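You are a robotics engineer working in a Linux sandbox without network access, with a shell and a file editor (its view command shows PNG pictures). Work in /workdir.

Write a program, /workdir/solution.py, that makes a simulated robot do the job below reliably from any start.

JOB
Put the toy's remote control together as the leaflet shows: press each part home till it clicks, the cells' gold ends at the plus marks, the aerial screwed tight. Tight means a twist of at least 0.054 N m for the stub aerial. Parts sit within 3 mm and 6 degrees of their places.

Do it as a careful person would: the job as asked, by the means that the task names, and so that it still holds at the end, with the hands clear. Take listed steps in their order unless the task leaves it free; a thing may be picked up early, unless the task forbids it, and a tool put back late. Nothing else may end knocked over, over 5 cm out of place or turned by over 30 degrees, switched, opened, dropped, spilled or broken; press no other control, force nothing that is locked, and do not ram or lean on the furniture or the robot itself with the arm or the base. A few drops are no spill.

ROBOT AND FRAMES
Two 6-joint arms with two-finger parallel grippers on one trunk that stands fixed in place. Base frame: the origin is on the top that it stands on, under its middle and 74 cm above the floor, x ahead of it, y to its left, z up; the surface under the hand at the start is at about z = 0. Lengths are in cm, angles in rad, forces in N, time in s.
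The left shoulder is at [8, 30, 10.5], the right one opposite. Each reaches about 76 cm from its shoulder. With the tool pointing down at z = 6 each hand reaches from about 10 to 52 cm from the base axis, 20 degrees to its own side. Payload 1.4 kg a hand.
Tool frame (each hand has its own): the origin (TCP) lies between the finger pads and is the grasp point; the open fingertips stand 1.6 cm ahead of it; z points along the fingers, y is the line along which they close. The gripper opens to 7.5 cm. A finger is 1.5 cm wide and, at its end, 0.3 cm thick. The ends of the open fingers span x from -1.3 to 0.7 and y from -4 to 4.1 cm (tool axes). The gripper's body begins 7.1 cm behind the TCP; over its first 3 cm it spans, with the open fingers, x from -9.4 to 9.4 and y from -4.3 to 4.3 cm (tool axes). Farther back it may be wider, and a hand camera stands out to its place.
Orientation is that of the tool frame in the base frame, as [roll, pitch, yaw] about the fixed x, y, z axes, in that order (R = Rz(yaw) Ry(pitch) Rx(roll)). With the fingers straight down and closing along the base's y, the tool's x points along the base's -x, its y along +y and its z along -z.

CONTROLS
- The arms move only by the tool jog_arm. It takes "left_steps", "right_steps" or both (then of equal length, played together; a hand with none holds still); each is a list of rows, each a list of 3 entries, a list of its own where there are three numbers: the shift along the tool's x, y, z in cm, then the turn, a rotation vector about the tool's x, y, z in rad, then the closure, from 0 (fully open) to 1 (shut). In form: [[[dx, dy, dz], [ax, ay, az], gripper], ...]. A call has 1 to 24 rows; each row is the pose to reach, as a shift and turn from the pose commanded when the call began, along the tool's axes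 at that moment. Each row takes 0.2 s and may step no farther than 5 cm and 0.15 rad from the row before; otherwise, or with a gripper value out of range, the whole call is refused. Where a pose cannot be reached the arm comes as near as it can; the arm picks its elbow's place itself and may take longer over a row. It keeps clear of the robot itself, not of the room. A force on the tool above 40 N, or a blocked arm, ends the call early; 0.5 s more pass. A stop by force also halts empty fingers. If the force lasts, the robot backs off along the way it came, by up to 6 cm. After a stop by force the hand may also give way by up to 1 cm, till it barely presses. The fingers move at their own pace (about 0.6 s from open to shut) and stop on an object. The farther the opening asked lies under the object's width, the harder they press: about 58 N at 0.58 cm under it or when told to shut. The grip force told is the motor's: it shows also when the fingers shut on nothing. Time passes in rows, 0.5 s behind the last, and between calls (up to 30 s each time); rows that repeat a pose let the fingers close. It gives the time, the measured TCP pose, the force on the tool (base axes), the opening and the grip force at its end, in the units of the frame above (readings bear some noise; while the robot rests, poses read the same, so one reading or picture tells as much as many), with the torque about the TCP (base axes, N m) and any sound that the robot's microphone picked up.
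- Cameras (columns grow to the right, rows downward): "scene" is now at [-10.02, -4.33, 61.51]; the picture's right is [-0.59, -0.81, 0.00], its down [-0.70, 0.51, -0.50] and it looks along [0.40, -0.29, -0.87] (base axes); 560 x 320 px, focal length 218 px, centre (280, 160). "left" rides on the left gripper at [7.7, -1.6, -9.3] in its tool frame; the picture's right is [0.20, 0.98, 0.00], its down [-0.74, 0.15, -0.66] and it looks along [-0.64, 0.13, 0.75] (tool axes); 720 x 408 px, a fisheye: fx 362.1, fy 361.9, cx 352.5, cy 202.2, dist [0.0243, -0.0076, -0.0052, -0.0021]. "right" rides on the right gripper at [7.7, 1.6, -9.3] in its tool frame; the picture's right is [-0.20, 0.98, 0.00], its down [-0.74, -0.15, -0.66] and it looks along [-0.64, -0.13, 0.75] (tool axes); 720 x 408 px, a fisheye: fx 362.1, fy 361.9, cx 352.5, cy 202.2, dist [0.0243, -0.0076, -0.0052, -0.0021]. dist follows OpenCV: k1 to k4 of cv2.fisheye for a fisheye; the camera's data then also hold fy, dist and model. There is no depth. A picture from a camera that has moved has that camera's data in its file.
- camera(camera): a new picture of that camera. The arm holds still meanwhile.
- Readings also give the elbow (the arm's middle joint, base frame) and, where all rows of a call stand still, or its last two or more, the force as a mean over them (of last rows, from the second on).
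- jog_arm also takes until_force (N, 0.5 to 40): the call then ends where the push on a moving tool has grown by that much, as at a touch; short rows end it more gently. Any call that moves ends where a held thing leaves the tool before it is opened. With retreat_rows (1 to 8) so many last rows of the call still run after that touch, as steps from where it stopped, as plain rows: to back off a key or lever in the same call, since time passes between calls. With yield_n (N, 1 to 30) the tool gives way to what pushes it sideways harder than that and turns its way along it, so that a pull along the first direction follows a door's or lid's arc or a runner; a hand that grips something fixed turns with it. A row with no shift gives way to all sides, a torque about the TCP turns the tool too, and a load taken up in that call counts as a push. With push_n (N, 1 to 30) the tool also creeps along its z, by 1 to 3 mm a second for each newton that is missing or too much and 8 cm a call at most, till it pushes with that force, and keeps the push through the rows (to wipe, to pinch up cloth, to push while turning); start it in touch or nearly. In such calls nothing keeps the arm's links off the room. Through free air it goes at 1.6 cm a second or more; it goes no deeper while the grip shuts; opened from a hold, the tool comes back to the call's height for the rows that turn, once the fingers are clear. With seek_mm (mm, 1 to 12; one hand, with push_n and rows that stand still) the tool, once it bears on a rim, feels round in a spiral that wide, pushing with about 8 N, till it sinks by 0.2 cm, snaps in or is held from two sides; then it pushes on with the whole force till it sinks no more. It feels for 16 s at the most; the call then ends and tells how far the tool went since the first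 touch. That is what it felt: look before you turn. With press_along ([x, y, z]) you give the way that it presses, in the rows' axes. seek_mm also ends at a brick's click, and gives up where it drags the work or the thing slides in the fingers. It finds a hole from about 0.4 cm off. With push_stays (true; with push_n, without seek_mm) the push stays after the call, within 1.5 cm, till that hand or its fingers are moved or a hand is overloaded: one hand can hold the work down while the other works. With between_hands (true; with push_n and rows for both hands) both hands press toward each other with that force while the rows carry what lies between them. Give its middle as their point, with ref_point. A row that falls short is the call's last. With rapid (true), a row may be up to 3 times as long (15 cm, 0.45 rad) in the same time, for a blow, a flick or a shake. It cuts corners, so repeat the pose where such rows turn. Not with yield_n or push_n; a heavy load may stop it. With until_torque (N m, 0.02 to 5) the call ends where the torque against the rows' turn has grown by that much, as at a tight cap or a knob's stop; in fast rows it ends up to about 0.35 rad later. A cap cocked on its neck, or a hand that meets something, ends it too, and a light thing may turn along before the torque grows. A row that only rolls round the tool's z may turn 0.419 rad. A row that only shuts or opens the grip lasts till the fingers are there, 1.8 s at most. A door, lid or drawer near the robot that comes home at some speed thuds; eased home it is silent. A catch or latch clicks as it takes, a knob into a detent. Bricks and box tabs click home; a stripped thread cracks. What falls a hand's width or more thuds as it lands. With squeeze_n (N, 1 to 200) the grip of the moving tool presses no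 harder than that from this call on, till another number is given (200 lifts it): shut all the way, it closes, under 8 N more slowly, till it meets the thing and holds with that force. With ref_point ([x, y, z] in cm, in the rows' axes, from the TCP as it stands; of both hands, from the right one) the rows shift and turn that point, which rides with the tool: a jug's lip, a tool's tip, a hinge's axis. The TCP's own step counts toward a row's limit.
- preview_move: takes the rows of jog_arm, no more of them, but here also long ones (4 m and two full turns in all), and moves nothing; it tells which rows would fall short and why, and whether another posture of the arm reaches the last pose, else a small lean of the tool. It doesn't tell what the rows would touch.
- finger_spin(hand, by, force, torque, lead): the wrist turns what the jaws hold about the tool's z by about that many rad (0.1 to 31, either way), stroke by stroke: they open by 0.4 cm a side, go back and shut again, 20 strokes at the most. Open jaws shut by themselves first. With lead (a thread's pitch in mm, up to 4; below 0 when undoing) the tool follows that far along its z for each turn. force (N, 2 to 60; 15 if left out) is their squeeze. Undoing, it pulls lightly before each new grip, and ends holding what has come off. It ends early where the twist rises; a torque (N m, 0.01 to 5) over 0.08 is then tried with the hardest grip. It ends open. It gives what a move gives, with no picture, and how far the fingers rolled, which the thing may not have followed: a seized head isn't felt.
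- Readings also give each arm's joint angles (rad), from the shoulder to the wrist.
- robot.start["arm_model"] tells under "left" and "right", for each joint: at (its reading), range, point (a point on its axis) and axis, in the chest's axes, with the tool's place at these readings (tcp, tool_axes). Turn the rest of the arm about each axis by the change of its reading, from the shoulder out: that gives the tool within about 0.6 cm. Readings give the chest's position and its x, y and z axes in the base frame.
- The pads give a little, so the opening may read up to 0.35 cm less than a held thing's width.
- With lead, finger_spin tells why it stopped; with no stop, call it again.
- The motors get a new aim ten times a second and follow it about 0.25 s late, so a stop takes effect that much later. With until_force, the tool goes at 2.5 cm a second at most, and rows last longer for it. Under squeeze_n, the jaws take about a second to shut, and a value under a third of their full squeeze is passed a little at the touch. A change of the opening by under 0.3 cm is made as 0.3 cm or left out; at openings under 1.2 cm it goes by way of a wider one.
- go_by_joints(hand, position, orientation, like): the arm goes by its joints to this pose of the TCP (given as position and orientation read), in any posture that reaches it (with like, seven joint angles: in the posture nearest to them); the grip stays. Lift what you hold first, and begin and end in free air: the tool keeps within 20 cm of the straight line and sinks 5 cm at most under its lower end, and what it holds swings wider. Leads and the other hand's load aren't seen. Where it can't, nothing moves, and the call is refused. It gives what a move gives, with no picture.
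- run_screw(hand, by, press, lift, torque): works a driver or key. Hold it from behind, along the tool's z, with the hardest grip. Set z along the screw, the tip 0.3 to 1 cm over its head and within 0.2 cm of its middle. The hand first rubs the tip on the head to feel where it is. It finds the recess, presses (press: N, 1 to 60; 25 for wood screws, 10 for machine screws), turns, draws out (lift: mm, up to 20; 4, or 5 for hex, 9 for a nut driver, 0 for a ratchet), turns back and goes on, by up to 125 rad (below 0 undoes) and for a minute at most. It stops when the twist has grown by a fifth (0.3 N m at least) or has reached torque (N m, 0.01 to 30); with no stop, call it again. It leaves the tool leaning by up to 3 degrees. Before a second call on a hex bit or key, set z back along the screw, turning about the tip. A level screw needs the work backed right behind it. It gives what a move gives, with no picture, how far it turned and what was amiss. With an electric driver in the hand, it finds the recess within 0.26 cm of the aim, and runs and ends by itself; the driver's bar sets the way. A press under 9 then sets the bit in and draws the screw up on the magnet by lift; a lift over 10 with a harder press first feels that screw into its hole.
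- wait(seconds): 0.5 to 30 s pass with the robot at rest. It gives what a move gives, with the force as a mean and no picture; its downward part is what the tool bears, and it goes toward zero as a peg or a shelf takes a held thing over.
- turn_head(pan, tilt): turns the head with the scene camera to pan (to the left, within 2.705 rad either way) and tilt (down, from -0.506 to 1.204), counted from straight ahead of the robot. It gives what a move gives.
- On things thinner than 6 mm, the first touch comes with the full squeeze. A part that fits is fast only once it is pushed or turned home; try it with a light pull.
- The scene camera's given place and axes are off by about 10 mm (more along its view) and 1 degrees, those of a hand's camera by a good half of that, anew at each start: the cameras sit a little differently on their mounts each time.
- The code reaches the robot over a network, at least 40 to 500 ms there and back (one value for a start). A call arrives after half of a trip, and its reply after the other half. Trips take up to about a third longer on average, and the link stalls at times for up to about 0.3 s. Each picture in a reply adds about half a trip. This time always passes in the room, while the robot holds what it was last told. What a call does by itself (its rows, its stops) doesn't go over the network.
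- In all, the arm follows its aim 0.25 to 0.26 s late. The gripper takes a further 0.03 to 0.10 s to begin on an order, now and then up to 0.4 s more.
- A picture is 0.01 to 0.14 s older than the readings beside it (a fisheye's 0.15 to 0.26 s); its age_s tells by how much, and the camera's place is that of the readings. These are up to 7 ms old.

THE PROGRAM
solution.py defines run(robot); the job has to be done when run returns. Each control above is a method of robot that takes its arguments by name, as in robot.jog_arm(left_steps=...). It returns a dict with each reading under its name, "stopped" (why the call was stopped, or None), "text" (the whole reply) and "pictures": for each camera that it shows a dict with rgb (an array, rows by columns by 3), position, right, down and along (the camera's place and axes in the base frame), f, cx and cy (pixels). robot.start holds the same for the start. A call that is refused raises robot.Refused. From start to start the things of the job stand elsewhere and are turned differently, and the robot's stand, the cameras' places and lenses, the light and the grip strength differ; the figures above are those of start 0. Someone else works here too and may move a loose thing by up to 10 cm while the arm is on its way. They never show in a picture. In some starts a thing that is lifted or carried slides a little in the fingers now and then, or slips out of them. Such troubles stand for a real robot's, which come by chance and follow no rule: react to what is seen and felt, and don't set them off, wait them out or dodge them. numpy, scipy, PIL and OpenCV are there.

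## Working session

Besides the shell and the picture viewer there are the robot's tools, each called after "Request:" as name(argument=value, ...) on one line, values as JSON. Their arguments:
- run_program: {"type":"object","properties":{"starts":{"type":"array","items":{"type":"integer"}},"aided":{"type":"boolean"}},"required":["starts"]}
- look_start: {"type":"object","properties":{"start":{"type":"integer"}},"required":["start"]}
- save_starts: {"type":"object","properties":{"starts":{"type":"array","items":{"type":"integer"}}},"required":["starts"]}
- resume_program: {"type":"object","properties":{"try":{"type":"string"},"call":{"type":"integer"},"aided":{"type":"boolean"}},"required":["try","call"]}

Start 0 reads:
t: 0.0
left_position: [39.57, 29.67, 10.84]
left_orientation: [-3.138, -0.029, -3.142]
left_ft_force: [-0.1, 0.5, -0.3]
left_torque: [0.01, 0.02, 0.01]
left_opening: 7.51
left_gripper_force: 0.1
left_joint angles: [0.007, 0.45, 0.0, 1.342, 1.379, 1.567, 0.007]
left_elbow: [19.5, 29.91, 34.31]
right_position: [39.85, -29.68, 11.65]
right_orientation: [3.138, -0.031, -3.141]
right_ft_force: [-0.6, 1.4, 0.1]
right_torque: [-0.01, -0.01, -0.03]
right_opening: 7.51
right_gripper_force: 0.0
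right_joint angles: [0.007, 0.464, 0.0, 1.29, 1.419, 1.567, 0.007]
right_elbow: [19.81, -29.91, 34.12]
chest position: [0.01, 0.01, 10.5]
chest axes: [[1.0, 0.0, 0.0], [0.0, 1.0, 0.0], [0.0, 0.0, 1.0]]
head pan, tilt: [-0.627, 1.052]
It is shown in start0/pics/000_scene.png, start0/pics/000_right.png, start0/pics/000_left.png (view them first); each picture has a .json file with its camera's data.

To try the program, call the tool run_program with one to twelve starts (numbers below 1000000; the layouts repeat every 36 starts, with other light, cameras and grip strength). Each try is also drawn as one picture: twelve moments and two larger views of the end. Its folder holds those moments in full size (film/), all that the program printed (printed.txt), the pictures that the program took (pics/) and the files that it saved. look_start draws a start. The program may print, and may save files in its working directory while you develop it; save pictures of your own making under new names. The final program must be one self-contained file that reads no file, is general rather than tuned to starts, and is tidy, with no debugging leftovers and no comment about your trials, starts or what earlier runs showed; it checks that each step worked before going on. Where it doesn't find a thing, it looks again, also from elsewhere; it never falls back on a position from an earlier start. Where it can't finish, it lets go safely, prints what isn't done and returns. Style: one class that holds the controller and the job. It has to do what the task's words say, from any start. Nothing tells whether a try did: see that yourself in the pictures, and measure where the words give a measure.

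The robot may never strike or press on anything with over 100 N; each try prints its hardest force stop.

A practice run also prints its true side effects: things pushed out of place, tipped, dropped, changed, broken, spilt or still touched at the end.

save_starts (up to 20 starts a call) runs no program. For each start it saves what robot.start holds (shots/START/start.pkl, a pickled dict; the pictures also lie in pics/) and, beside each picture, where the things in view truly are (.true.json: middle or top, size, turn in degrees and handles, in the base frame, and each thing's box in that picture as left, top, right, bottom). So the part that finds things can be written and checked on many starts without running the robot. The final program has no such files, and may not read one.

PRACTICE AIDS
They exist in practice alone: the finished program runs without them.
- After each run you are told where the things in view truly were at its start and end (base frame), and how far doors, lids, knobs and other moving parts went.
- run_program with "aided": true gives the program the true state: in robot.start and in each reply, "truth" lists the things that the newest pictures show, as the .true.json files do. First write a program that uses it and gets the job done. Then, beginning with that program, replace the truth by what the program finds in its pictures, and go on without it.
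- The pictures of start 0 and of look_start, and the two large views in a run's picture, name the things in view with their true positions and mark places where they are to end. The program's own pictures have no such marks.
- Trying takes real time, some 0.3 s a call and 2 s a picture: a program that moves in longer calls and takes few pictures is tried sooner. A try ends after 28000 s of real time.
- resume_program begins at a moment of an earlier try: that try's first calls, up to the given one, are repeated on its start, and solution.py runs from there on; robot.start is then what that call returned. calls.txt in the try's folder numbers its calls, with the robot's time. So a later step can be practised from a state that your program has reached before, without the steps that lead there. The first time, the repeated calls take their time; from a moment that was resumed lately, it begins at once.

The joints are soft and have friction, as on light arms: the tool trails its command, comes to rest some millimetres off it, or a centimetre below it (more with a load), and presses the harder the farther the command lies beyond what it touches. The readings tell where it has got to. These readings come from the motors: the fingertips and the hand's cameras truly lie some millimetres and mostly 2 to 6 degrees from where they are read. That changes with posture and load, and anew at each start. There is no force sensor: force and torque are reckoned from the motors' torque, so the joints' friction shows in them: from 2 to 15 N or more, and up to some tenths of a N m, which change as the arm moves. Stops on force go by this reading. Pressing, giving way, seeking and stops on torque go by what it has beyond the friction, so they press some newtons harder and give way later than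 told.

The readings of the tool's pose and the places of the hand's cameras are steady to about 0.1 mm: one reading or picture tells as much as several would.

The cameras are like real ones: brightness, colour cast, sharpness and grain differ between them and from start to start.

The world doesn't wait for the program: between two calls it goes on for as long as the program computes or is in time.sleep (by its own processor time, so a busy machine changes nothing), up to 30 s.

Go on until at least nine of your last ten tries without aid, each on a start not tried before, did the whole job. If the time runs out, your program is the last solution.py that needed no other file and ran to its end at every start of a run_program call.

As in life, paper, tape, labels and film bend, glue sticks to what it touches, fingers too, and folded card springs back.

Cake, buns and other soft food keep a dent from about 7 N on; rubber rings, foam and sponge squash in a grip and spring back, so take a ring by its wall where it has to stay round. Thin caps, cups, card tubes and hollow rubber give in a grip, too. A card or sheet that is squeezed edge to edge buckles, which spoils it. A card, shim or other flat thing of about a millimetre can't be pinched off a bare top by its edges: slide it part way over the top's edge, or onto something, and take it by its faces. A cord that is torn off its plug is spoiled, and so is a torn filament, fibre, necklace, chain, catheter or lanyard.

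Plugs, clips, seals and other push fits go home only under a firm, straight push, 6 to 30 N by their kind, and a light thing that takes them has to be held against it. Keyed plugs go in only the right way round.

```bash
cd /workdir; ls -laR . | head -50; cat start0/pics/*.json; nproc; python3 -c "import sys, numpy, scipy, cv2; print(sys.version, numpy.__version__, scipy.__version__, cv2.__version__)"
```

```text
.:
total 16
drwxr-xr-x  4 agent agent 4096 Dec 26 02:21 .
drwxr-xr-x 22 root  root  4096 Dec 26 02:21 ..
drwxr-xr-x  2 agent agent 4096 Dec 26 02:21 pics
drwxr-xr-x  3 agent agent 4096 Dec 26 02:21 start0

./pics:
total 8
drwxr-xr-x 2 agent agent 4096 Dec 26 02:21 .
drwxr-xr-x 4 agent agent 4096 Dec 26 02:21 ..

./start0:
total 12
drwxr-xr-x 3 agent agent 4096 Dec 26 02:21 .
drwxr-xr-x 4 agent agent 4096 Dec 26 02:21 ..
drwxr-xr-x 2 agent agent 4096 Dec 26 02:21 pics

./start0/pics:
total 980
drwxr-xr-x 2 agent agent   4096 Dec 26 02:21 .
drwxr-xr-x 3 agent agent   4096 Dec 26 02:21 ..
-rw-r--r-- 1 agent agent    271 Jan  1  1970 000_left.json
-rw-r--r-- 1 agent agent 389950 Jan  1  1970 000_left.png
-rw-r--r-- 1 agent agent    274 Jan  1  1970 000_right.json
-rw-r--r-- 1 agent agent 303649 Jan  1  1970 000_right.png
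-rw-r--r-- 1 agent agent    196 Jan  1  1970 000_scene.json
-rw-r--r-- 1 agent agent 279303 Jan  1  1970 000_scene.png
{"position": [32.08, 28.16, 20.41], "right": [-0.203, 0.9792, 0.0034], "down": [0.7582, 0.155, 0.6334], "along": [0.6197, 0.1311, -0.7738], "f": 362.1, "cx": 352.5, "cy": 202.2, "fy": 361.9, "dist": [0.0243, -0.0076, -0.0052, -0.0021], "model": "fisheye", "age_s": 0.215}{"position": [32.45, -28.16, 21.24], "right": [0.203, 0.9792, -0.0017], "down": [0.7586, -0.1562, 0.6325], "along": [0.619, -0.1297, -0.7746], "f": 362.1, "cx": 352.5, "cy": 202.2, "fy": 361.9, "dist": [0.0243, -0.0076, -0.0052, -0.0021], "model": "fisheye", "age_s": 0.204}{"position": [-10.02, -4.33, 61.51], "right": [-0.5862, -0.8102, 0.0], "down": [-0.7034, 0.509, -0.4961], "along": [0.4019, -0.2908, -0.8683], "f": 218.5, "cx": 280.0, "cy": 160.0, "age_s": 0.023}2
3.13.15 (main, Aug  5 2026, 12:25:43) [GCC 15.3.0] 2.3.5 1.16.1 4.12.0
```

View /workdir/start0/pics/000_scene.png

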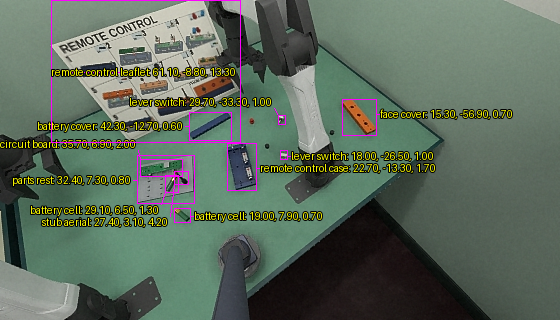

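View /workdir/start0/pics/000_right.png

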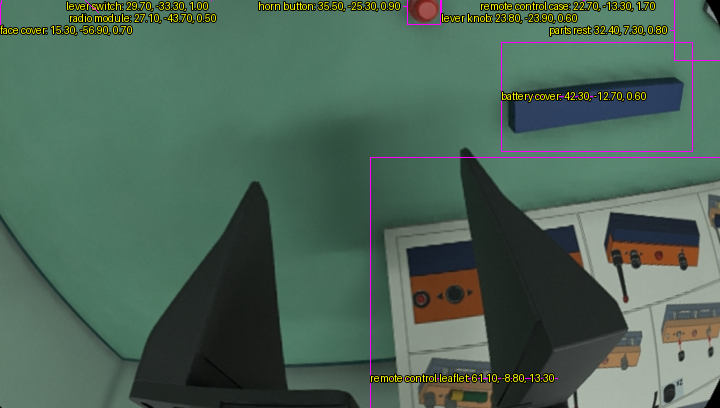

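View /workdir/start0/pics/000_left.png

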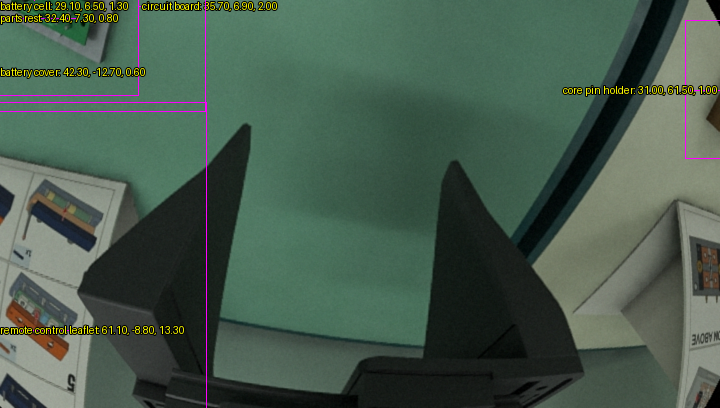

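Request:
save_starts(starts=[0,1,2,3,4,5,6,7,8,9,10,11,12,13,14,15,16,17,18,19])

```text
shots/0: start.pkl, pics/000_scene.true.json, pics/000_right.true.json, pics/000_left.true.json
shots/1: start.pkl, pics/000_scene.true.json, pics/000_right.true.json, pics/000_left.true.json
shots/2: start.pkl, pics/000_scene.true.json, pics/000_right.true.json, pics/000_left.true.json
shots/3: start.pkl, pics/000_scene.true.json, pics/000_right.true.json, pics/000_left.true.json
shots/4: start.pkl, pics/000_scene.true.json, pics/000_right.true.json, pics/000_left.true.json
shots/5: start.pkl, pics/000_scene.true.json, pics/000_right.true.json, pics/000_left.true.json
shots/6: start.pkl, pics/000_scene.true.json, pics/000_right.true.json, pics/000_left.true.json
shots/7: start.pkl, pics/000_scene.true.json, pics/000_right.true.json, pics/000_left.true.json
shots/8: start.pkl, pics/000_scene.true.json, pics/000_right.true.json, pics/000_left.true.json
shots/9: start.pkl, pics/000_scene.true.json, pics/000_right.true.json, pics/000_left.true.json
shots/10: start.pkl, pics/000_scene.true.json, pics/000_right.true.json, pics/000_left.true.json
shots/11: start.pkl, pics/000_scene.true.json, pics/000_right.true.json, pics/000_left.true.json
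shots/12: start.pkl, pics/000_scene.true.json, pics/000_right.true.json, pics/000_left.true.json
shots/13: start.pkl, pics/000_scene.true.json, pics/000_right.true.json, pics/000_left.true.json
shots/14: start.pkl, pics/000_scene.true.json, pics/000_right.true.json, pics/000_left.true.json
shots/15: start.pkl, pics/000_scene.true.json, pics/000_right.true.json, pics/000_left.true.json
shots/16: start.pkl, pics/000_scene.true.json, pics/000_right.true.json, pics/000_left.true.json
shots/17: start.pkl, pics/000_scene.true.json, pics/000_right.true.json, pics/000_left.true.json
shots/18: start.pkl, pics/000_scene.true.json, pics/000_right.true.json, pics/000_left.true.json
shots/19: start.pkl, pics/000_scene.true.json, pics/000_right.true.json, pics/000_left.true.json
```

Request:
look_start(start=1)

```text
t: 0.0
left_position: [30.71, 29.73, 17.89]
left_orientation: [-3.136, 0.496, -3.14]
left_ft_force: [0.1, 0.0, 0.2]
left_torque: [0.03, -0.02, 0.02]
left_opening: 7.49
left_gripper_force: 0.0
left_joint angles: [0.01, -0.363, 0.0, 1.937, 1.073, 1.571, 0.01]
left_elbow: [-1.39, 30.1, 35.21]
right_position: [39.76, -29.67, 11.81]
right_orientation: [3.136, -0.037, -3.141]
right_ft_force: [0.5, 0.2, 0.5]
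right_torque: [0.01, 0.03, 0.02]
right_opening: 7.49
right_gripper_force: 0.0
right_joint angles: [0.007, 0.466, 0.0, 1.283, 1.429, 1.566, 0.007]
right_elbow: [19.88, -29.89, 34.12]
chest position: [-0.02, 0.01, 10.51]
chest axes: [[1.0, 0.0, 0.0], [0.0, 1.0, 0.0], [0.0, 0.0, 1.0]]
head pan, tilt: [-0.115, 1.037]
pictures: runs/002_start1/pics/000_scene.png, runs/002_start1/pics/000_right.png, runs/002_start1/pics/000_left.png
```

```bash
cd /workdir; cat shots/0/pics/000_scene.true.json; echo; python3 -c "
import pickle
d=pickle.load(open('shots/0/start.pkl','rb'))
for k,v in d.items():
    if k=='pictures':
        for c,p in v.items(): print(c,{a:(b if a!='rgb' else b.shape) for a,b in p.items()})
    else: print(k,repr(v))
"
```

```text
{"time_s": 0.0, "things": [{"name": "remote control case", "centre": [22.7, -13.3, 1.7], "size": [15.0, 6.2, 3.4], "yaw": -19.0, "tilt": 0, "foot_top_z": [0.0, 3.4], "box": [227, 143, 256, 190]}, {"name": "horn button", "centre": [35.5, -25.3, 0.9], "size": [1.7, 1.6, 1.8], "yaw": -48.0, "tilt": 0, "foot_top_z": [0.0, 1.8]}, {"name": "battery cell", "centre": [19.0, 7.9, 0.7], "size": [5.0, 1.4, 1.4], "yaw": 19.0, "tilt": 0, "foot_top_z": [0.0, 1.4], "box": [174, 208, 190, 222]}, {"name": "battery cell", "centre": [29.1, 6.5, 1.3], "size": [5.0, 1.4, 1.4], "yaw": -52.0, "tilt": 0, "foot_top_z": [0.6, 2.0], "box": [165, 175, 178, 192]}, {"name": "circuit board", "centre": [35.7, 6.9, 2.0], "size": [12.2, 2.9, 1.1], "yaw": -113.0, "tilt": 0, "foot_top_z": [1.5, 2.6], "box": [140, 159, 182, 176]}, {"name": "lever switch", "centre": [18.0, -26.5, 1.0], "size": [2.0, 2.0, 2.7], "yaw": 47.0, "tilt": 90, "foot_top_z": [0.0, 2.0], "box": [280, 150, 287, 159]}, {"name": "lever switch", "centre": [29.7, -33.3, 1.0], "size": [2.0, 2.0, 2.7], "yaw":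 -152.0, "tilt": 90, "foot_top_z": [0.0, 2.0], "box": [278, 115, 285, 124]}, {"name": "radio module", "centre": [27.1, -43.7, 0.5], "size": [1.3, 2.6, 0.9], "yaw": -19.0, "tilt": 0, "foot_top_z": [0.0, 0.9]}, {"name": "face cover", "centre": [15.3, -56.9, 0.7], "size": [15.0, 3.8, 1.4], "yaw": 169.0, "tilt": 0, "foot_top_z": [0.0, 1.4], "box": [342, 99, 376, 135]}, {"name": "lever knob", "centre": [23.8, -23.9, 0.6], "size": [1.5, 1.5, 1.2], "yaw": 22.0, "tilt": 0, "foot_top_z": [0.0, 1.2]}, {"name": "stub aerial", "centre": [27.4, 3.1, 4.2], "size": [1.4, 1.4, 7.2], "yaw": -113.0, "tilt": 0, "foot_top_z": [0.6, 7.8], "box": [174, 171, 188, 184]}, {"name": "battery cover", "centre": [42.3, -12.7, 0.6], "size": [15.0, 2.4, 1.2], "yaw": 93.0, "tilt": 0, "foot_top_z": [0.0, 1.2], "box": [189, 112, 231, 140]}, {"name": "parts rest", "centre": [32.4, 7.3, 0.8], "size": [16.0, 12.4, 1.5], "yaw": -113.0, "tilt": 0, "foot_top_z": [0.0, 1.5], "box": [137, 155, 194, 203]}, {"name": "remote control leaflet", "centre": [61.1, -8.8, 13.3], "size": [42.0, 19.3, 26.5], "yaw": -91.0, "tilt": 0, "foot_top_z": [0.0, 26.5], "box": [51, 0, 240, 142]}, {"name": "core pin holder", "centre": [31.0, 61.5, 1.0], "size": [7.2, 7.2, 2.0], "yaw": -90.0, "tilt": 0, "foot_top_z": [0.0, 2.0]}]}
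stopped None
text 't: 0.0\nleft_position: [39.57, 29.67, 10.84]\nleft_orientation: [-3.138, -0.029, -3.142]\nleft_ft_force: [-0.1, 0.5, -0.3]\nleft_torque: [0.01, 0.02, 0.01]\nleft_opening: 7.51\nleft_gripper_force: 0.1\nleft_joint angles: [0.007, 0.45, 0.0, 1.342, 1.379, 1.567, 0.007]\nleft_elbow: [19.5, 29.91, 34.31]\nright_position: [39.85, -29.68, 11.65]\nright_orientation: [3.138, -0.031, -3.141]\nright_ft_force: [-0.6, 1.4, 0.1]\nright_torque: [-0.01, -0.01, -0.03]\nright_opening: 7.51\nright_gripper_force: 0.0\nright_joint angles: [0.007, 0.464, 0.0, 1.29, 1.419, 1.567, 0.007]\nright_elbow: [19.81, -29.91, 34.12]\nchest position: [0.01, 0.01, 10.5]\nchest axes: [[1.0, 0.0, 0.0], [0.0, 1.0, 0.0], [0.0, 0.0, 1.0]]\nhead pan, tilt: [-0.627, 1.052]'
t 0.0
left_position [39.57, 29.67, 10.84]
left_orientation [-3.138, -0.029, -3.142]
left_ft_force [-0.1, 0.5, -0.3]
left_torque [0.01, 0.02, 0.01]
left_opening 7.51
left_gripper_force 0.1
left_joint angles [0.007, 0.45, 0.0, 1.342, 1.379, 1.567, 0.007]
left_elbow [19.5, 29.91, 34.31]
right_position [39.85, -29.68, 11.65]
right_orientation [3.138, -0.031, -3.141]
right_ft_force [-0.6, 1.4, 0.1]
right_torque [-0.01, -0.01, -0.03]
right_opening 7.51
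right_gripper_force 0.0
right_joint angles [0.007, 0.464, 0.0, 1.29, 1.419, 1.567, 0.007]
right_elbow [19.81, -29.91, 34.12]
chest position [0.01, 0.01, 10.5]
chest axes [[1.0, 0.0, 0.0], [0.0, 1.0, 0.0], [0.0, 0.0, 1.0]]
head pan, tilt [-0.627, 1.052]
scene {'position': array([-10.02,  -4.33,  61.51]), 'right': array([-0.5862, -0.8102,  0.    ]), 'down': array([-0.7034,  0.509 , -0.4961]), 'along': array([ 0.4019, -0.2908, -0.8683]), 'f': 218.5, 'cx': 280.0, 'cy': 160.0, 'age_s': 0.023, 'rgb': (320, 560, 3)}
right {'position': array([ 32.45, -28.16,  21.24]), 'right': array([ 0.203 ,  0.9792, -0.0017]), 'down': array([ 0.7586, -0.1562,  0.6325]), 'along': array([ 0.619 , -0.1297, -0.7746]), 'f': 362.1, 'cx': 352.5, 'cy': 202.2, 'fy': 361.9, 'dist': array([ 0.0243, -0.0076, -0.0052, -0.0021]), 'model': 'fisheye', 'age_s': 0.204, 'rgb': (408, 720, 3)}
left {'position': array([32.08, 28.16, 20.41]), 'right': array([-0.203 ,  0.9792,  0.0034]), 'down': array([0.7582, 0.155 , 0.6334]), 'along': array([ 0.6197,  0.1311, -0.7738]), 'f': 362.1, 'cx': 352.5, 'cy': 202.2, 'fy': 361.9, 'dist': array([ 0.0243, -0.0076, -0.0052, -0.0021]), 'model': 'fisheye', 'age_s': 0.215, 'rgb': (408, 720, 3)}
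arm_model {'left': {'at': [0.00716, 0.44977, 0.0, 1.34303, 1.37933, 1.56678, 0.00681], 'range': [[-2.58309, 3.01942], [-1.53589, 2.05949], [0.0, 0.0], [0.03491, 3.05433], [-1.53589, 1.53589], [0.03491, 3.10669], [-2.05949, 2.05949]], 'point': [[6.0, 30.0, -4.09], [8.0, 29.98, 0.0], [8.0, 29.98, 0.0], [19.48, 29.9, 23.78], [44.69, 29.72, 24.24], [48.42, 29.7, 16.72], [44.36, 29.71, 13.31]], 'axis': [[0.0, 0.0, -1.0], [0.0072, 1.0, 0.0], [0.0, 0.0, 0.0], [0.0072, 1.0, 0.0], [0.0072, 1.0, 0.0], [0.9995, -0.0072, -0.0305], [0.0305, 0.0038, 0.9995]], 'slides': [False, False, False, False, False, False, False], 'tcp': [39.56, 29.66, 0.35], 'tool_axes': [[-0.9995, 0.0004, 0.0305], [0.0003, 1.0, -0.0038], [-0.0305, -0.0038, -0.9995]]}, 'right': {'at': [0.00628, 0.46408, 0.0, 1.28962, 1.41895, 1.56678, 0.00698], 'range': [[-2.58309, 3.01942], [-1.53589, 2.05949], [0.0, 0.0], [0.03491, 3.05433], [-1.53589, 1.53589], [0.03491, 3.10669], [-2.05949, 2.05949]], 'point': [[6.0, -30.0, -4.09], [8.0, -29.98, 0.0], [8.0, -29.98, 0.0], [19.82, -29.91, 23.61], [45.0, -29.75, 25.05], [48.72, -29.73, 17.53], [44.66, -29.74, 14.13]], 'axis': [[0.0, 0.0, 1.0], [-0.0063, 1.0, 0.0], [0.0, 0.0, 0.0], [-0.0063, 1.0, 0.0], [-0.0063, 1.0, 0.0], [-0.9995, -0.0063, 0.0312], [-0.0312, 0.0039, -0.9995]], 'slides': [False, False, False, False, False, False, False], 'tcp': [39.85, -29.69, 1.17], 'tool_axes': [[-0.9995, 0.0006, 0.0312], [0.0007, 1.0, 0.0038], [-0.0312, 0.0039, -0.9995]]}}
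```

View /workdir/runs/002_start1/pics/000_scene.png

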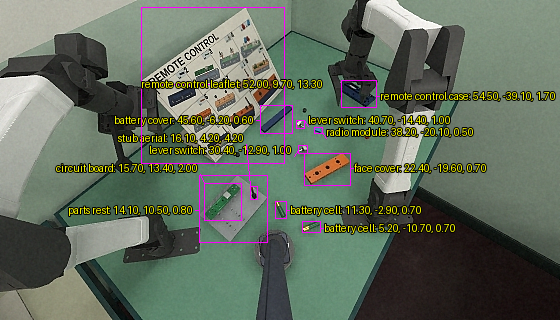

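Request:
save_starts(starts=[20,21,22,23,24,25,26,27,28,29,30,31,32,33,34,35])

```text
shots/20: start.pkl, pics/000_scene.true.json, pics/000_right.true.json, pics/000_left.true.json
shots/21: start.pkl, pics/000_scene.true.json, pics/000_right.true.json, pics/000_left.true.json
shots/22: start.pkl, pics/000_scene.true.json, pics/000_right.true.json, pics/000_left.true.json
shots/23: start.pkl, pics/000_scene.true.json, pics/000_right.true.json, pics/000_left.true.json
shots/24: start.pkl, pics/000_scene.true.json, pics/000_right.true.json, pics/000_left.true.json
shots/25: start.pkl, pics/000_scene.true.json, pics/000_right.true.json, pics/000_left.true.json
shots/26: start.pkl, pics/000_scene.true.json, pics/000_right.true.json, pics/000_left.true.json
shots/27: start.pkl, pics/000_scene.true.json, pics/000_right.true.json, pics/000_left.true.json
shots/28: start.pkl, pics/000_scene.true.json, pics/000_right.true.json, pics/000_left.true.json
shots/29: start.pkl, pics/000_scene.true.json, pics/000_right.true.json, pics/000_left.true.json
shots/30: start.pkl, pics/000_scene.true.json, pics/000_right.true.json, pics/000_left.true.json
shots/31: start.pkl, pics/000_scene.true.json, pics/000_right.true.json, pics/000_left.true.json
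shots/32: start.pkl, pics/000_scene.true.json, pics/000_right.true.json, pics/000_left.true.json
shots/33: start.pkl, pics/000_scene.true.json, pics/000_right.true.json, pics/000_left.true.json
shots/34: start.pkl, pics/000_scene.true.json, pics/000_right.true.json, pics/000_left.true.json
shots/35: start.pkl, pics/000_scene.true.json, pics/000_right.true.json, pics/000_left.true.json
```

```bash
cd /workdir; python3 -c "
import json,glob
for s in range(20):
    seen={}
    for c in ['scene','right','left']:
        for t in json.load(open(f'shots/{s}/pics/000_{c}.true.json'))['things']:
            seen[(t['name'],tuple(t['centre']))]=t
    print('---',s)
    for k,t in sorted(seen.items()): print('  ',t['name'],t['centre'],t['size'],t['yaw'],t['tilt'], {a:b for a,b in t.items() if a not in ('name','centre','size','yaw','tilt','box','foot_top_z')} or '')
" | head -150
```

```text
--- 0
   battery cell [19.0, 7.9, 0.7] [5.0, 1.4, 1.4] 19.0 0 
   battery cell [29.1, 6.5, 1.3] [5.0, 1.4, 1.4] -52.0 0 
   battery cover [42.3, -12.7, 0.6] [15.0, 2.4, 1.2] 93.0 0 
   circuit board [35.7, 6.9, 2.0] [12.2, 2.9, 1.1] -113.0 0 
   core pin holder [31.0, 61.5, 1.0] [7.2, 7.2, 2.0] -90.0 0 
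   face cover [15.3, -56.9, 0.7] [15.0, 3.8, 1.4] 169.0 0 
   horn button [35.5, -25.3, 0.9] [1.7, 1.6, 1.8] -48.0 0 
   lever knob [23.8, -23.9, 0.6] [1.5, 1.5, 1.2] 22.0 0 
   lever switch [18.0, -26.5, 1.0] [2.0, 2.0, 2.7] 47.0 90 
   lever switch [29.7, -33.3, 1.0] [2.0, 2.0, 2.7] -152.0 90 
   parts rest [32.4, 7.3, 0.8] [16.0, 12.4, 1.5] -113.0 0 
   radio module [27.1, -43.7, 0.5] [1.3, 2.6, 0.9] -19.0 0 
   remote control case [22.7, -13.3, 1.7] [15.0, 6.2, 3.4] -19.0 0 
   remote control leaflet [61.1, -8.8, 13.3] [42.0, 19.3, 26.5] -91.0 0 
   stub aerial [27.4, 3.1, 4.2] [1.4, 1.4, 7.2] -113.0 0 
--- 1
   battery cell [5.2, -10.7, 0.7] [5.0, 1.4, 1.4] 104.0 0 
   battery cell [11.3, -2.9, 0.7] [5.0, 1.4, 1.4] 18.0 0 
   battery cover [45.6, -6.2, 0.6] [15.0, 2.4, 1.2] -50.0 0 
   circuit board [15.7, 13.4, 2.0] [12.2, 2.9, 1.1] -45.0 0 
   face cover [22.4, -19.6, 0.7] [15.0, 3.8, 1.4] 112.0 0 
   horn button [32.9, -36.6, 0.9] [1.7, 1.6, 1.8] 144.0 0 
   lever knob [31.7, 8.8, 0.6] [1.5, 1.5, 1.2] 44.0 0 
   lever knob [48.1, -17.2, 0.6] [1.5, 1.5, 1.2] -165.0 0 
   lever switch [30.4, -12.9, 1.0] [2.0, 2.0, 2.7] -163.0 90 
   lever switch [40.7, -14.4, 1.0] [2.0, 2.0, 2.7] -44.0 90 
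   parts rest [14.1, 10.5, 0.8] [16.0, 12.4, 1.5] -45.0 0 
   radio module [38.2, -20.1, 0.5] [1.3, 2.6, 0.9] -32.0 0 
   remote control case [54.5, -39.1, 1.7] [15.0, 6.2, 3.4] 35.0 0 
   remote control leaflet [52.0, 9.7, 13.3] [42.0, 19.3, 26.5] -41.0 0 
   stub aerial [16.1, 4.2, 4.2] [1.4, 1.4, 7.2] -45.0 0 
--- 2
   battery cell [17.1, 27.1, 1.1] [5.0, 1.4, 1.4] 45.0 9 
   battery cell [34.4, 26.7, 0.7] [5.0, 1.4, 1.4] -111.0 0 
   battery cover [7.4, 14.6, 0.6] [15.0, 2.4, 1.2] 32.0 0 
   circuit board [27.7, 25.0, 2.0] [12.2, 2.9, 1.1] -90.0 0 
   face cover [45.1, -27.2, 0.7] [15.0, 3.8, 1.4] 27.0 0 
   horn button [32.3, -6.1, 0.9] [1.7, 1.6, 1.8] 38.0 0 
   lever knob [25.6, -33.1, 0.6] [1.5, 1.5, 1.2] 22.0 0 
   lever knob [37.0, 7.5, 0.6] [1.5, 1.5, 1.2] -101.0 0 
   lever switch [19.6, -23.1, 1.0] [2.0, 2.0, 2.7] 117.0 90 
   lever switch [21.4, -34.9, 1.0] [2.0, 2.0, 2.7] 69.0 90 
   parts rest [24.5, 24.0, 0.8] [16.0, 12.4, 1.5] -90.0 0 
   radio module [20.9, -13.3, 0.5] [1.3, 2.6, 0.9] 64.0 0 
   remote control case [16.5, 0.7, 1.7] [15.0, 6.2, 3.4] -170.0 0 
   remote control leaflet [53.5, 11.1, 13.3] [42.0, 19.3, 26.5] -93.0 0 
   stub aerial [21.5, 18.2, 4.2] [1.4, 1.4, 7.2] -90.0 0 
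--- 3
   battery cell [33.7, 15.8, 0.7] [5.0, 1.4, 1.4] 147.0 0 
   battery cell [45.8, 15.3, 0.7] [5.0, 1.4, 1.4] 71.0 0 
   battery cover [39.6, -8.9, 0.6] [15.0, 2.4, 1.2] 66.0 0 
   circuit board [23.7, 23.2, 2.0] [12.2, 2.9, 1.1] -69.0 0 
   core pin holder [31.0, 71.5, 1.0] [7.2, 7.2, 2.0] -90.0 0 
   face cover [25.3, -36.3, 0.7] [15.0, 3.8, 1.4] 93.0 0 
   horn button [35.4, -23.2, 0.9] [1.7, 1.6, 1.8] 109.0 0 
   lever switch [21.8, 2.4, 1.0] [2.0, 2.0, 2.7] -39.0 90 
   lever switch [29.7, -21.1, 1.0] [2.0, 2.0, 2.7] -51.0 90 
   parts rest [21.1, 21.1, 0.8] [16.0, 12.4, 1.5] -69.0 0 
   radio module [36.7, -27.6, 0.5] [1.3, 2.6, 0.9] -155.0 0 
   remote control case [28.4, -9.0, 1.7] [15.0, 6.2, 3.4] 103.0 0 
   remote control leaflet [61.0, -0.7, 13.3] [42.0, 19.3, 26.5] -89.0 0 
   stub aerial [20.3, 14.6, 4.2] [1.4, 1.4, 7.2] -69.0 0 
--- 4
   battery cell [5.4, 10.8, 0.7] [5.0, 1.4, 1.4] -175.0 0 
   battery cell [14.7, 9.2, 0.7] [5.0, 1.4, 1.4] 174.0 0 
   battery cover [15.6, -7.3, 0.6] [15.0, 2.4, 1.2] 140.0 0 
   circuit board [39.7, 7.4, 2.0] [12.2, 2.9, 1.1] -79.0 0 
   core pin holder [31.0, 61.5, 1.0] [7.2, 7.2, 2.0] -90.0 0 
   face cover [34.2, -41.8, 0.7] [15.0, 3.8, 1.4] 160.0 0 
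   horn button [34.6, -51.2, 0.9] [1.7, 1.6, 1.8] -162.0 0 
   lever knob [12.7, -17.9, 0.6] [1.5, 1.5, 1.2] 82.0 0 
   lever knob [27.4, -27.2, 0.6] [1.5, 1.5, 1.2] -77.0 0 
   lever switch [13.2, -44.1, 1.0] [2.0, 2.0, 2.7] 174.0 90 
   parts rest [36.7, 5.9, 0.8] [16.0, 12.4, 1.5] -79.0 0 
   radio module [37.8, -32.3, 0.5] [1.3, 2.6, 0.9] 77.0 0 
   remote control case [32.7, -17.8, 1.7] [15.0, 6.2, 3.4] 154.0 0 
   remote control leaflet [60.1, -9.4, 13.3] [42.0, 19.3, 26.5] -94.0 0 
   stub aerial [34.9, -0.4, 4.2] [1.4, 1.4, 7.2] -79.0 0 
--- 5
   battery cell [9.4, 7.1, 0.7] [5.0, 1.4, 1.4] 15.0 0 
   battery cell [17.9, 5.5, 0.7] [5.0, 1.4, 1.4] 104.0 0 
   battery cover [39.7, -8.0, 0.6] [15.0, 2.4, 1.2] -75.0 0 
   circuit board [40.3, 10.7, 2.0] [12.2, 2.9, 1.1] -102.0 0 
   core pin holder [31.0, 61.5, 1.0] [7.2, 7.2, 2.0] -90.0 0 
   face cover [22.5, -19.5, 0.7] [15.0, 3.8, 1.4] -163.0 0 
   horn button [20.5, -51.1, 0.9] [1.7, 1.6, 1.8] -10.0 0 
   lever knob [32.8, -49.4, 0.6] [1.5, 1.5, 1.2] -115.0 0 
   lever knob [46.0, -39.4, 0.6] [1.5, 1.5, 1.2] -9.0 0 
   lever switch [12.2, -11.9, 1.0] [2.0, 2.0, 2.7] 27.0 90 
   lever switch [22.2, -5.9, 1.0] [2.0, 2.0, 2.7] 124.0 90 
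   parts rest [37.0, 10.4, 0.8] [16.0, 12.4, 1.5] -102.0 0 
   radio module [26.4, -1.4, 0.5] [1.3, 2.6, 0.9] 11.0 0 
   remote control case [40.0, -24.9, 1.7] [15.0, 6.2, 3.4] -17.0 0 
   remote control leaflet [60.9, -23.4, 13.3] [42.0, 19.3, 26.5] -88.0 0 
   stub aerial [32.8, 5.4, 4.2] [1.4, 1.4, 7.2] -102.0 0 
--- 6
   battery cell [10.8, 10.3, 0.7] [5.0, 1.4, 1.4] 93.0 0 
   battery cell [23.6, 23.3, 0.7] [5.0, 1.4, 1.4] -90.0 0 
   battery cover [44.8, 6.4, 0.6] [15.0, 2.4, 1.2] -96.0 0 
   circuit board [34.7, 8.0, 2.0] [12.2, 2.9, 1.1] -91.0 0 
   core pin holder [31.0, 61.5, 1.0] [7.2, 7.2, 2.0] -90.0 0 
   face cover [31.7, -33.7, 0.7] [15.0, 3.8, 1.4] 130.0 0 
   horn button [41.9, -30.6, 0.9] [1.7, 1.6, 1.8] 179.0 0 
   lever switch [34.2, -45.6, 1.0] [2.0, 2.0, 2.7] 33.0 90 
   lever switch [46.1, -17.7, 1.0] [2.0, 2.0, 2.7] 61.0 90 
   parts rest [31.5, 7.0, 0.8] [16.0, 12.4, 1.5] -91.0 0 
   radio module [14.2, -9.5, 0.5] [1.3, 2.6, 0.9] 159.0 0 
   remote control case [34.8, -11.3, 1.7] [15.0, 6.2, 3.4] 161.0 0 
   remote control leaflet [60.3, -14.0, 13.3] [42.0, 19.3, 26.5] -90.0 0 
   stub aerial [28.4, 1.3, 4.2] [1.4, 1.4, 7.2] -91.0 0 
--- 7
   battery cell [10.1, 17.1, 0.7] [5.0, 1.4, 1.4] 84.0 0 
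   battery cell [17.3, 6.2, 0.7] [5.0, 1.4, 1.4] 130.0 0 
   battery cover [39.8, -1.7, 0.6] [15.0, 2.4, 1.2] -105.0 0 
   circuit board [39.4, 20.6, 2.0] [12.2, 2.9, 1.1] -101.0 0 
   core pin holder [31.0, 71.5, 1.0] [7.2, 7.2, 2.0] -90.0 0 
   face cover [42.9, -26.8, 0.7] [15.0, 3.8, 1.4] 110.0 0 
   horn button [22.0, -17.2, 0.9] [1.7, 1.6, 1.8] 2.0 0 
   lever knob [17.6, -41.4, 0.6] [1.5, 1.5, 1.2] -10.0 0 
   lever knob [21.0, -2.6, 0.6] [1.5, 1.5, 1.2] 58.0 0 
   lever switch [33.4, 0.9, 1.0] [2.0, 2.0, 2.7] 47.0 90 
   lever switch [34.4, -15.3, 1.0] [2.0, 2.0, 2.7] 138.0 90 
   parts rest [36.0, 20.3, 0.8] [16.0, 12.4, 1.5] -101.0 0 
   radio module [25.6, -33.5, 0.5] [1.3, 2.6, 0.9] -117.0 0 
   remote control case [11.5, -11.5, 1.7] [15.0, 6.2, 3.4] -102.0 0 
   remote control leaflet [61.9, -0.4, 13.3] [42.0, 19.3, 26.5] -89.0 0 
   stub aerial [32.0, 15.2, 4.2] [1.4, 1.4, 7.2] -101.0 0 
--- 8
   battery cell [13.5, 24.4, 0.7] [5.0, 1.4, 1.4] -153.0 0 
   battery cell [25.0, 32.7, 1.3] [5.0, 1.4, 1.4] 4.0 124 
   battery cover [43.9, 20.1, 0.6] [15.0, 2.4, 1.2] 96.0 0 
   circuit board [32.9, 31.6, 2.0] [12.2, 2.9, 1.1] -89.0 0 
   face cover [13.8, -10.3, 0.7] [15.0, 3.8, 1.4] 160.0 0 
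   lever knob [35.0, -9.6, 0.6] [1.5, 1.5, 1.2] -168.0 0 
   lever knob [38.9, -10.5, 0.6] [1.5, 1.5, 1.2] -136.0 0 
   lever switch [25.7, -13.7, 1.0] [2.0, 2.0, 2.7] -167.0 90 
   lever switch [26.4, 11.2, 1.0] [2.0, 2.0, 2.7] -22.0 90 
   parts rest [29.8, 30.5, 0.8] [16.0, 12.4, 1.5] -89.0 0 
   radio module [23.3, -20.4, 0.5] [1.3, 2.6, 0.9] -75.0 0 
   remote control case [32.0, 0.1, 1.7] [15.0, 6.2, 3.4] -40.0 0 
   remote control leaflet [60.2, 3.4, 13.3] [42.0, 19.3, 26.5] -91.0 0 
   stub aerial [26.9, 24.7, 4.2] [1.4, 1.4, 7.2] -89.0 0 
--- 9
   battery cell [8.9, 48.8, 0.7] [5.0, 1.4, 1.4] 153.0 0 
   battery cell [22.6, 35.1, 0.7] [5.0, 1.4, 1.4] 139.0 0 
   battery cover [31.7, 10.1, 0.6] [15.0, 2.4, 1.2] -20.0 0 
   circuit board [37.6, 41.4, 2.0] [12.2, 2.9, 1.1] -82.0 0 
   face cover [29.3, -27.1, 0.7] [15.0, 3.8, 1.4] 110.0 0 
   horn button [28.7, -7.6, 0.9] [1.7, 1.6, 1.8] -26.0 0 Exception ignored on flushing sys.stdout:
BrokenPipeError: [Errno 32] Broken pipe
```

```bash
mkdir -p /workdir/dev; cd /workdir; cat > dev/base.py <<'EOF'
import numpy as np, cv2, pickle, time
from scipy.spatial.transform import Rotation as Rot

def rv(v): return Rot.from_rotvec(np.asarray(v,float)).as_matrix()
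def vr(R): return Rot.from_matrix(R).as_rotvec()
def unit(v):
    v=np.asarray(v,float); return v/np.linalg.norm(v)
def Rz(a): return rv([0,0,a])
DOWN=np.diag([-1.,1,-1])

class Base:
    def __init__(s,robot):
        s.robot=robot; s.r=robot.start
        s.cmd={h:s.pose(h) for h in ('left','right')}
        s.grip={'left':0.,'right':0.}
        s.n=0
    def pose(s,h):
        return np.array(s.r[h+'_position'],float), Rot.from_euler('xyz',s.r[h+'_orientation']).as_matrix()
    def move(s,h,p,R=None,grip=None,step=4.0,turn=0.13,**kw):
        p0,R0=s.cmd[h]
        p=np.asarray(p,float); R=R0 if R is None else R
        if grip is not None: s.grip[h]=grip
        w=vr(R0.T@R)
        n=max(1,int(np.ceil(max(np.linalg.norm(p-p0)/step,np.linalg.norm(w)/turn))))
        k=0
        while k<n:
            pc,Rc=s.cmd[h]
            rows=[]
            for i in range(k+1,min(n,k+24)+1):
                pi=p0+(p-p0)*i/n; Ri=R0@rv(w*i/n)
                rows.append([(Rc.T@(pi-pc)).tolist(),vr(Rc.T@Ri).tolist(),float(s.grip[h])])
            k+=len(rows)
            s.r=s.robot.jog_arm(**{h+'_steps':rows},**kw)
            s.cmd[h]=(pi,Ri)
            if s.r['stopped']:
                print('stopped',s.r['stopped']); s.cmd[h]=s.pose(h); break
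        pm,Rm=s.pose(h)
        print(h,'cmd',np.round(p,2),'err',np.round(pm-p,2),np.round(np.degrees(vr(Rm@R.T)),2),'F',s.r[h+'_ft_force'],'t',s.r['t'], 'pics',list(s.r.get('pictures',{})))
        return s.r
    def snap(s,cam,tag=''):
        r=s.robot.camera(camera=cam)
        pickle.dump(dict(r=r,prev=s.r,cmd=s.cmd),open(f'snap{s.n:03d}_{cam}{tag}.pkl','wb')); s.n+=1
        return r
EOF
cat dev/base.py > solution.py; cat >> solution.py <<'EOF'

def run(robot):
    b=Base(robot)
    print(robot.start.keys())
    print(dir(robot))
    h='right'
    C=np.array([7.7,1.6,-9.3])
    # leaflet face
    bot=np.array([51.5,-8.8,0]); up=unit([13.4,0,26.5]); nrm=np.array([-up[2],0,up[0]])
    R=rv([0,-0.45,0])@DOWN
    al=R@np.array([-0.64,-0.13,0.75]); dn=R@np.array([-0.74,-0.15,-0.66])
    look=unit(al-0.28*dn)
    b.move(h,[35,-28,20])
    for v in (20,12.5,5.5):
        for u in ((-14,-4.5,4.5,14) if v!=12.5 else (14,4.5,-4.5,-14)):
            tgt=bot+up*v+np.array([0,u,0])
            cam=tgt-look*19
            p=cam-R@C
            b.move(h,p,R)
            r=b.snap(h)
    print(r.keys()); print(r['text']); print(b.r['text'])
EOF
```

```text
(no output)
```

Request:
run_program(starts=[0], aided=true)

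```text
start 0: the program ran to its end; ended at 18 s after 25 calls; force stops 0; side effects: none; picture: runs/004_start0/film.png
truly, at the start (base frame, cm): remote control case middle [22.7, -13.3, 1.7], turned -19.0 degrees; horn button middle [35.5, -25.3, 0.9], turned -48.0 degrees; battery cell middle [19.0, 7.9, 0.7], turned 19.0 degrees; battery cell middle [29.1, 6.5, 1.3], turned -52.0 degrees; circuit board middle [35.7, 6.9, 2.0], turned -113.0 degrees; lever switch middle [18.0, -26.5, 1.0], turned 47.0 degrees; lever switch middle [29.7, -33.3, 1.0], turned -152.0 degrees; radio module middle [27.1, -43.7, 0.5], turned -19.0 degrees; face cover middle [15.3, -56.9, 0.7], turned 169.0 degrees; lever knob middle [23.8, -23.9, 0.6], turned 22.0 degrees; stub aerial middle [27.4, 3.1, 4.2], turned -113.0 degrees; battery cover middle [42.3, -12.7, 0.6], turned 93.0 degrees; parts rest middle [32.4, 7.3, 0.8], turned -113.0 degrees; remote control leaflet middle [61.1, -8.8, 13.3], turned -91.0 degrees; core pin holder middle [31.0, 61.5, 1.0], turned -90.0 degrees
truly, at the end (base frame, cm): remote control case middle [22.7, -13.3, 1.7], turned -19.0 degrees; horn button middle [35.5, -25.3, 0.9], turned -48.0 degrees; battery cell middle [19.0, 7.9, 0.7], turned 19.0 degrees; battery cell middle [29.1, 6.5, 1.3], turned -52.0 degrees; circuit board middle [35.7, 6.9, 2.0], turned -113.0 degrees; lever switch middle [18.0, -26.5, 1.0], turned 47.0 degrees; lever switch middle [29.7, -33.3, 1.0], turned -152.0 degrees; radio module middle [27.1, -43.7, 0.5], turned -19.0 degrees; face cover middle [15.3, -56.9, 0.7], turned 169.0 degrees; lever knob middle [23.8, -23.9, 0.6], turned 22.0 degrees; stub aerial middle [27.4, 3.1, 4.2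], turned -113.0 degrees; battery cover middle [42.3, -12.7, 0.6], turned 93.0 degrees; parts rest middle [32.4, 7.3, 0.8], turned -113.0 degrees; remote control leaflet middle [61.1, -8.8, 13.3], turned -91.0 degrees; core pin holder middle [31.0, 61.5, 1.0], turned -90.0 degrees
ne__', '__new__', '__reduce__', '__reduce_ex__', '__repr__', '__setattr__', '__sizeof__', '__static_attributes__', '__str__', '__subclasshook__', '__weakref__', '_answer', '_n', 'start']
right cmd [ 35. -28.  20.] err [ 3.11 -0.95 -4.88] [ 0.   -0.74 -0.07] F [0.3, -0.1, -0.8] t 1.0 pics []
right cmd [ 56.87 -22.78  24.83] err [-11.34  -4.43  -7.91] [ 0.57 15.58  0.28] F [-1.4, -0.6, -0.7] t 2.3 pics []
right cmd [ 56.87 -13.28  24.83] err [-11.16  -9.47  -7.98] [ 0.93 14.9   0.52] F [-0.8, 0.5, -0.5] t 3.6 pics []
right cmd [56.87 -4.28 24.83] err [-11.28 -14.45  -8.34] [ 1.24 14.61  0.38] F [1.8, -0.6, 0.8] t 4.9 pics []
right cmd [56.87  5.22 24.83] err [-11.27 -21.9   -8.41] [ 1.53 13.98  0.31] F [-3.7, -0.5, -2.8] t 6.1 pics []
right cmd [53.49  5.22 18.14] err [-14.15 -22.22  -7.2 ] [ 0.58 17.07  0.21] F [3.0, 1.2, 1.2] t 7.4 pics []
right cmd [53.49 -4.28 18.14] err [-14.04 -22.12  -7.4 ] [ 0.1  17.07 -0.06] F [0.9, 0.5, 1.4] t 8.9 pics []
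right cmd [ 53.49 -13.28  18.14] err [-14.21 -22.35  -7.43] [ 0.21 16.79 -0.03] F [-0.1, -0.3, -0.7] t 10.4 pics []
right cmd [ 53.49 -22.78  18.14] err [-14.19 -22.11  -7.46] [ 0.1  16.56 -0.06] F [-1.1, 0.5, -0.6] t 11.9 pics []
right cmd [ 50.33 -22.78  11.89] err [-15.74 -22.05  -6.12] [ 0.18 17.02  0.15] F [2.9, -0.8, 0.6] t 13.2 pics []
right cmd [ 50.33 -13.28  11.89] err [-15.7  -22.11  -6.08] [ 0.62 16.96  0.29] F [0.9, -0.6, 0.7] t 14.7 pics []
right cmd [50.33 -4.28 11.89] err [-15.87 -21.97  -6.07] [ 0.57 16.96  0.27] F [0.2, -0.8, 0.6] t 16.2 pics []
right cmd [50.33  5.22 11.89] err [-16.09 -21.94  -5.58] [ 0.68 16.67  0.31] F [-0.7, -0.2, -1.7] t 17.7 pics []
dict_keys(['stopped', 'text', 'taken', 'truth', 'pictures'])
taken
t: 17.7
left_position: [39.57, 29.66, 10.85]
left_orientation: [-3.138, -0.031, 3.142]
left_ft_force: [-0.1, -0.8, -0.7]
left_torque: [-0.03, 0.02, 0.01]
left_opening: 7.51
left_gripper_force: 0.0
left_joint angles: [0.007, 0.45, 0.0, 1.342, 1.379, 1.567, 0.007]
left_elbow: [19.5, 29.91, 34.31]
right_position: [34.24, -16.72, 6.31]
right_orientation: [3.129, 0.159, -3.14]
right_ft_force: [-0.7, -0.2, -1.7]
right_torque: [0.04, -0.02, 0.06]
right_opening: 7.51
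right_gripper_force: 0.1
right_joint angles: [0.412, 0.192, 0.0, 1.847, 0.953, 1.623, 0.405]
right_elbow: [12.39, -27.18, 36.39]
right joints allow a turn about the tool's z of: [1.571, -2.618]
chest position: [0.01, 0.01, 10.5]
chest axes: [[1.0, 0.0, 0.0], [0.0, 1.0, 0.0], [0.0, 0.0, 1.0]]
head pan, tilt: [-0.627, 1.052]
```

```bash
cd /workdir; ls runs/004_start0 runs/004_start0/*/; cat runs/004_start0/calls.txt | cut -c1-600 | head -12; head -3 runs/004_start0/printed.txt; python3 -c "
import pickle
for i in range(2):
  d=pickle.load(open(f'runs/004_start0/snap00{i}_right.pkl','rb'))
  print(d['prev']['text']); print(d['prev'].keys()); print(d['r']['text'])
"
```

```text
runs/004_start0:
calls.txt
film
film.png
pics
printed.txt
snap000_right.pkl
snap001_right.pkl
snap002_right.pkl
snap003_right.pkl
snap004_right.pkl
snap005_right.pkl
snap006_right.pkl
snap007_right.pkl
snap008_right.pkl
snap009_right.pkl
snap010_right.pkl
snap011_right.pkl
solution.py

runs/004_start0/film/:
00_0s.png
01_0s.png
02_5s.png
03_5s.png
04_5s.png
05_10s.png
06_10s.png
07_16s.png
08_16s.png
09_16s.png
10_18s.png
11_18s.png

runs/004_start0/pics/:
000_left.json
000_left.png
000_right.json
000_right.png
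000_scene.json
000_scene.png
003_right.json
003_right.png
005_right.json
005_right.png
007_right.json
007_right.png
010_right.json
010_right.png
012_right.json
012_right.png
014_right.json
014_right.png
017_right.json
017_right.png
019_right.json
019_right.png
021_right.json
021_right.png
023_right.json
023_right.png
026_right.json
026_right.png
028_right.json
028_right.png
1 1.0 s jog_arm
2 2.3 s jog_arm
3 2.4 s camera
4 3.6 s jog_arm
5 3.7 s camera
6 4.9 s jog_arm
7 5.0 s camera
8 6.1 s jog_arm
9 6.2 s camera
10 7.4 s jog_arm
11 7.5 s camera
12 8.9 s jog_arm
dict_keys(['stopped', 'text', 't', 'left_position', 'left_orientation', 'left_ft_force', 'left_torque', 'left_opening', 'left_gripper_force', 'left_joint angles', 'left_elbow', 'right_position', 'right_orientation', 'right_ft_force', 'right_torque', 'right_opening', 'right_gripper_force', 'right_joint angles', 'right_elbow', 'chest position', 'chest axes', 'head pan, tilt', 'truth', 'pictures', 'arm_model'])
['Refused', '__class__', '__delattr__', '__dict__', '__dir__', '__doc__', '__eq__', '__firstlineno__', '__format__', '__ge__', '__getattr__', '__getattribute__', '__getstate__', '__gt__', '__hash__', '__init__', '__init_subclass__', '__le__', '__lt__', '__module__', '__ne__', '__new__', '__reduce__', '__reduce_ex__', '__repr__', '__setattr__', '__sizeof__', '__static_attributes__', '__str__', '__subclasshook__', '__weakref__', '_answer', '_n', 'start']
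right cmd [ 35. -28.  20.] err [ 3.11 -0.95 -4.88] [ 0.   -0.74 -0.07] F [0.3, -0.1, -0.8] t 1.0 pics []
t: 2.3
left_position: [39.57, 29.66, 10.84]
left_orientation: [-3.138, -0.031, 3.14]
left_ft_force: [0.1, 0.2, -0.6]
left_torque: [-0.01, 0.0, 0.02]
left_opening: 7.51
left_gripper_force: 0.1
left_joint angles: [0.007, 0.45, 0.0, 1.342, 1.379, 1.567, 0.007]
left_elbow: [19.5, 29.91, 34.31]
right_position: [45.53, -27.21, 16.92]
right_orientation: [3.131, 0.178, -3.14]
right_ft_force: [-1.4, -0.6, -0.7]
right_torque: [0.05, -0.11, 0.0]
right_opening: 7.51
right_gripper_force: 0.1
right_joint angles: [0.065, 0.555, 0.0, 0.918, 1.492, 1.571, 0.061]
right_elbow: [21.89, -28.99, 33.0]
right hand out of reach, approached as far as the arm can: row 3 (row 3: joint 4 at its end (1 is at the shoulder); short by 3.9 cm and 0.07 rad)
right joints allow a turn about the tool's z of: [2.094, -2.094]
chest position: [0.01, 0.01, 10.5]
chest axes: [[1.0, 0.0, 0.0], [0.0, 1.0, 0.0], [0.0, 0.0, 1.0]]
head pan, tilt: [-0.627, 1.052]
dict_keys(['stopped', 'text', 't', 'left_position', 'left_orientation', 'left_ft_force', 'left_torque', 'left_opening', 'left_gripper_force', 'left_joint angles', 'left_elbow', 'right_position', 'right_orientation', 'right_ft_force', 'right_torque', 'right_opening', 'right_gripper_force', 'right_joint angles', 'right_elbow', 'right hand out of reach, approached as far as the arm can', "right joints allow a turn about the tool's z of", 'chest position', 'chest axes', 'head pan, tilt', 'truth', 'pictures'])
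taken
t: 3.6
left_position: [39.57, 29.66, 10.85]
left_orientation: [-3.138, -0.031, 3.142]
left_ft_force: [0.6, -0.5, -0.3]
left_torque: [-0.01, 0.0, 0.0]
left_opening: 7.51
left_gripper_force: 0.0
left_joint angles: [0.007, 0.45, 0.0, 1.342, 1.379, 1.567, 0.007]
left_elbow: [19.5, 29.91, 34.31]
right_position: [45.71, -22.75, 16.85]
right_orientation: [3.124, 0.19, -3.138]
right_ft_force: [-0.8, 0.5, -0.5]
right_torque: [0.04, -0.06, 0.0]
right_opening: 7.51
right_gripper_force: 0.0
right_joint angles: [0.168, 0.574, 0.0, 0.887, 1.489, 1.585, 0.162]
right_elbow: [22.1, -27.3, 32.71]
right hand out of reach, approached as far as the arm can: row 2 (row 2: joint 4 at its end (1 is at the shoulder); short by 2.1 cm and 0.0 rad)
right joints allow a turn about the tool's z of: [1.92, -2.269]
chest position: [0.01, 0.01, 10.5]
chest axes: [[1.0, 0.0, 0.0], [0.0, 1.0, 0.0], [0.0, 0.0, 1.0]]
head pan, tilt: [-0.627, 1.052]
dict_keys(['stopped', 'text', 't', 'left_position', 'left_orientation', 'left_ft_force', 'left_torque', 'left_opening', 'left_gripper_force', 'left_joint angles', 'left_elbow', 'right_position', 'right_orientation', 'right_ft_force', 'right_torque', 'right_opening', 'right_gripper_force', 'right_joint angles', 'right_elbow', 'right hand out of reach, approached as far as the arm can', "right joints allow a turn about the tool's z of", 'chest position', 'chest axes', 'head pan, tilt', 'truth', 'pictures'])
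taken
```

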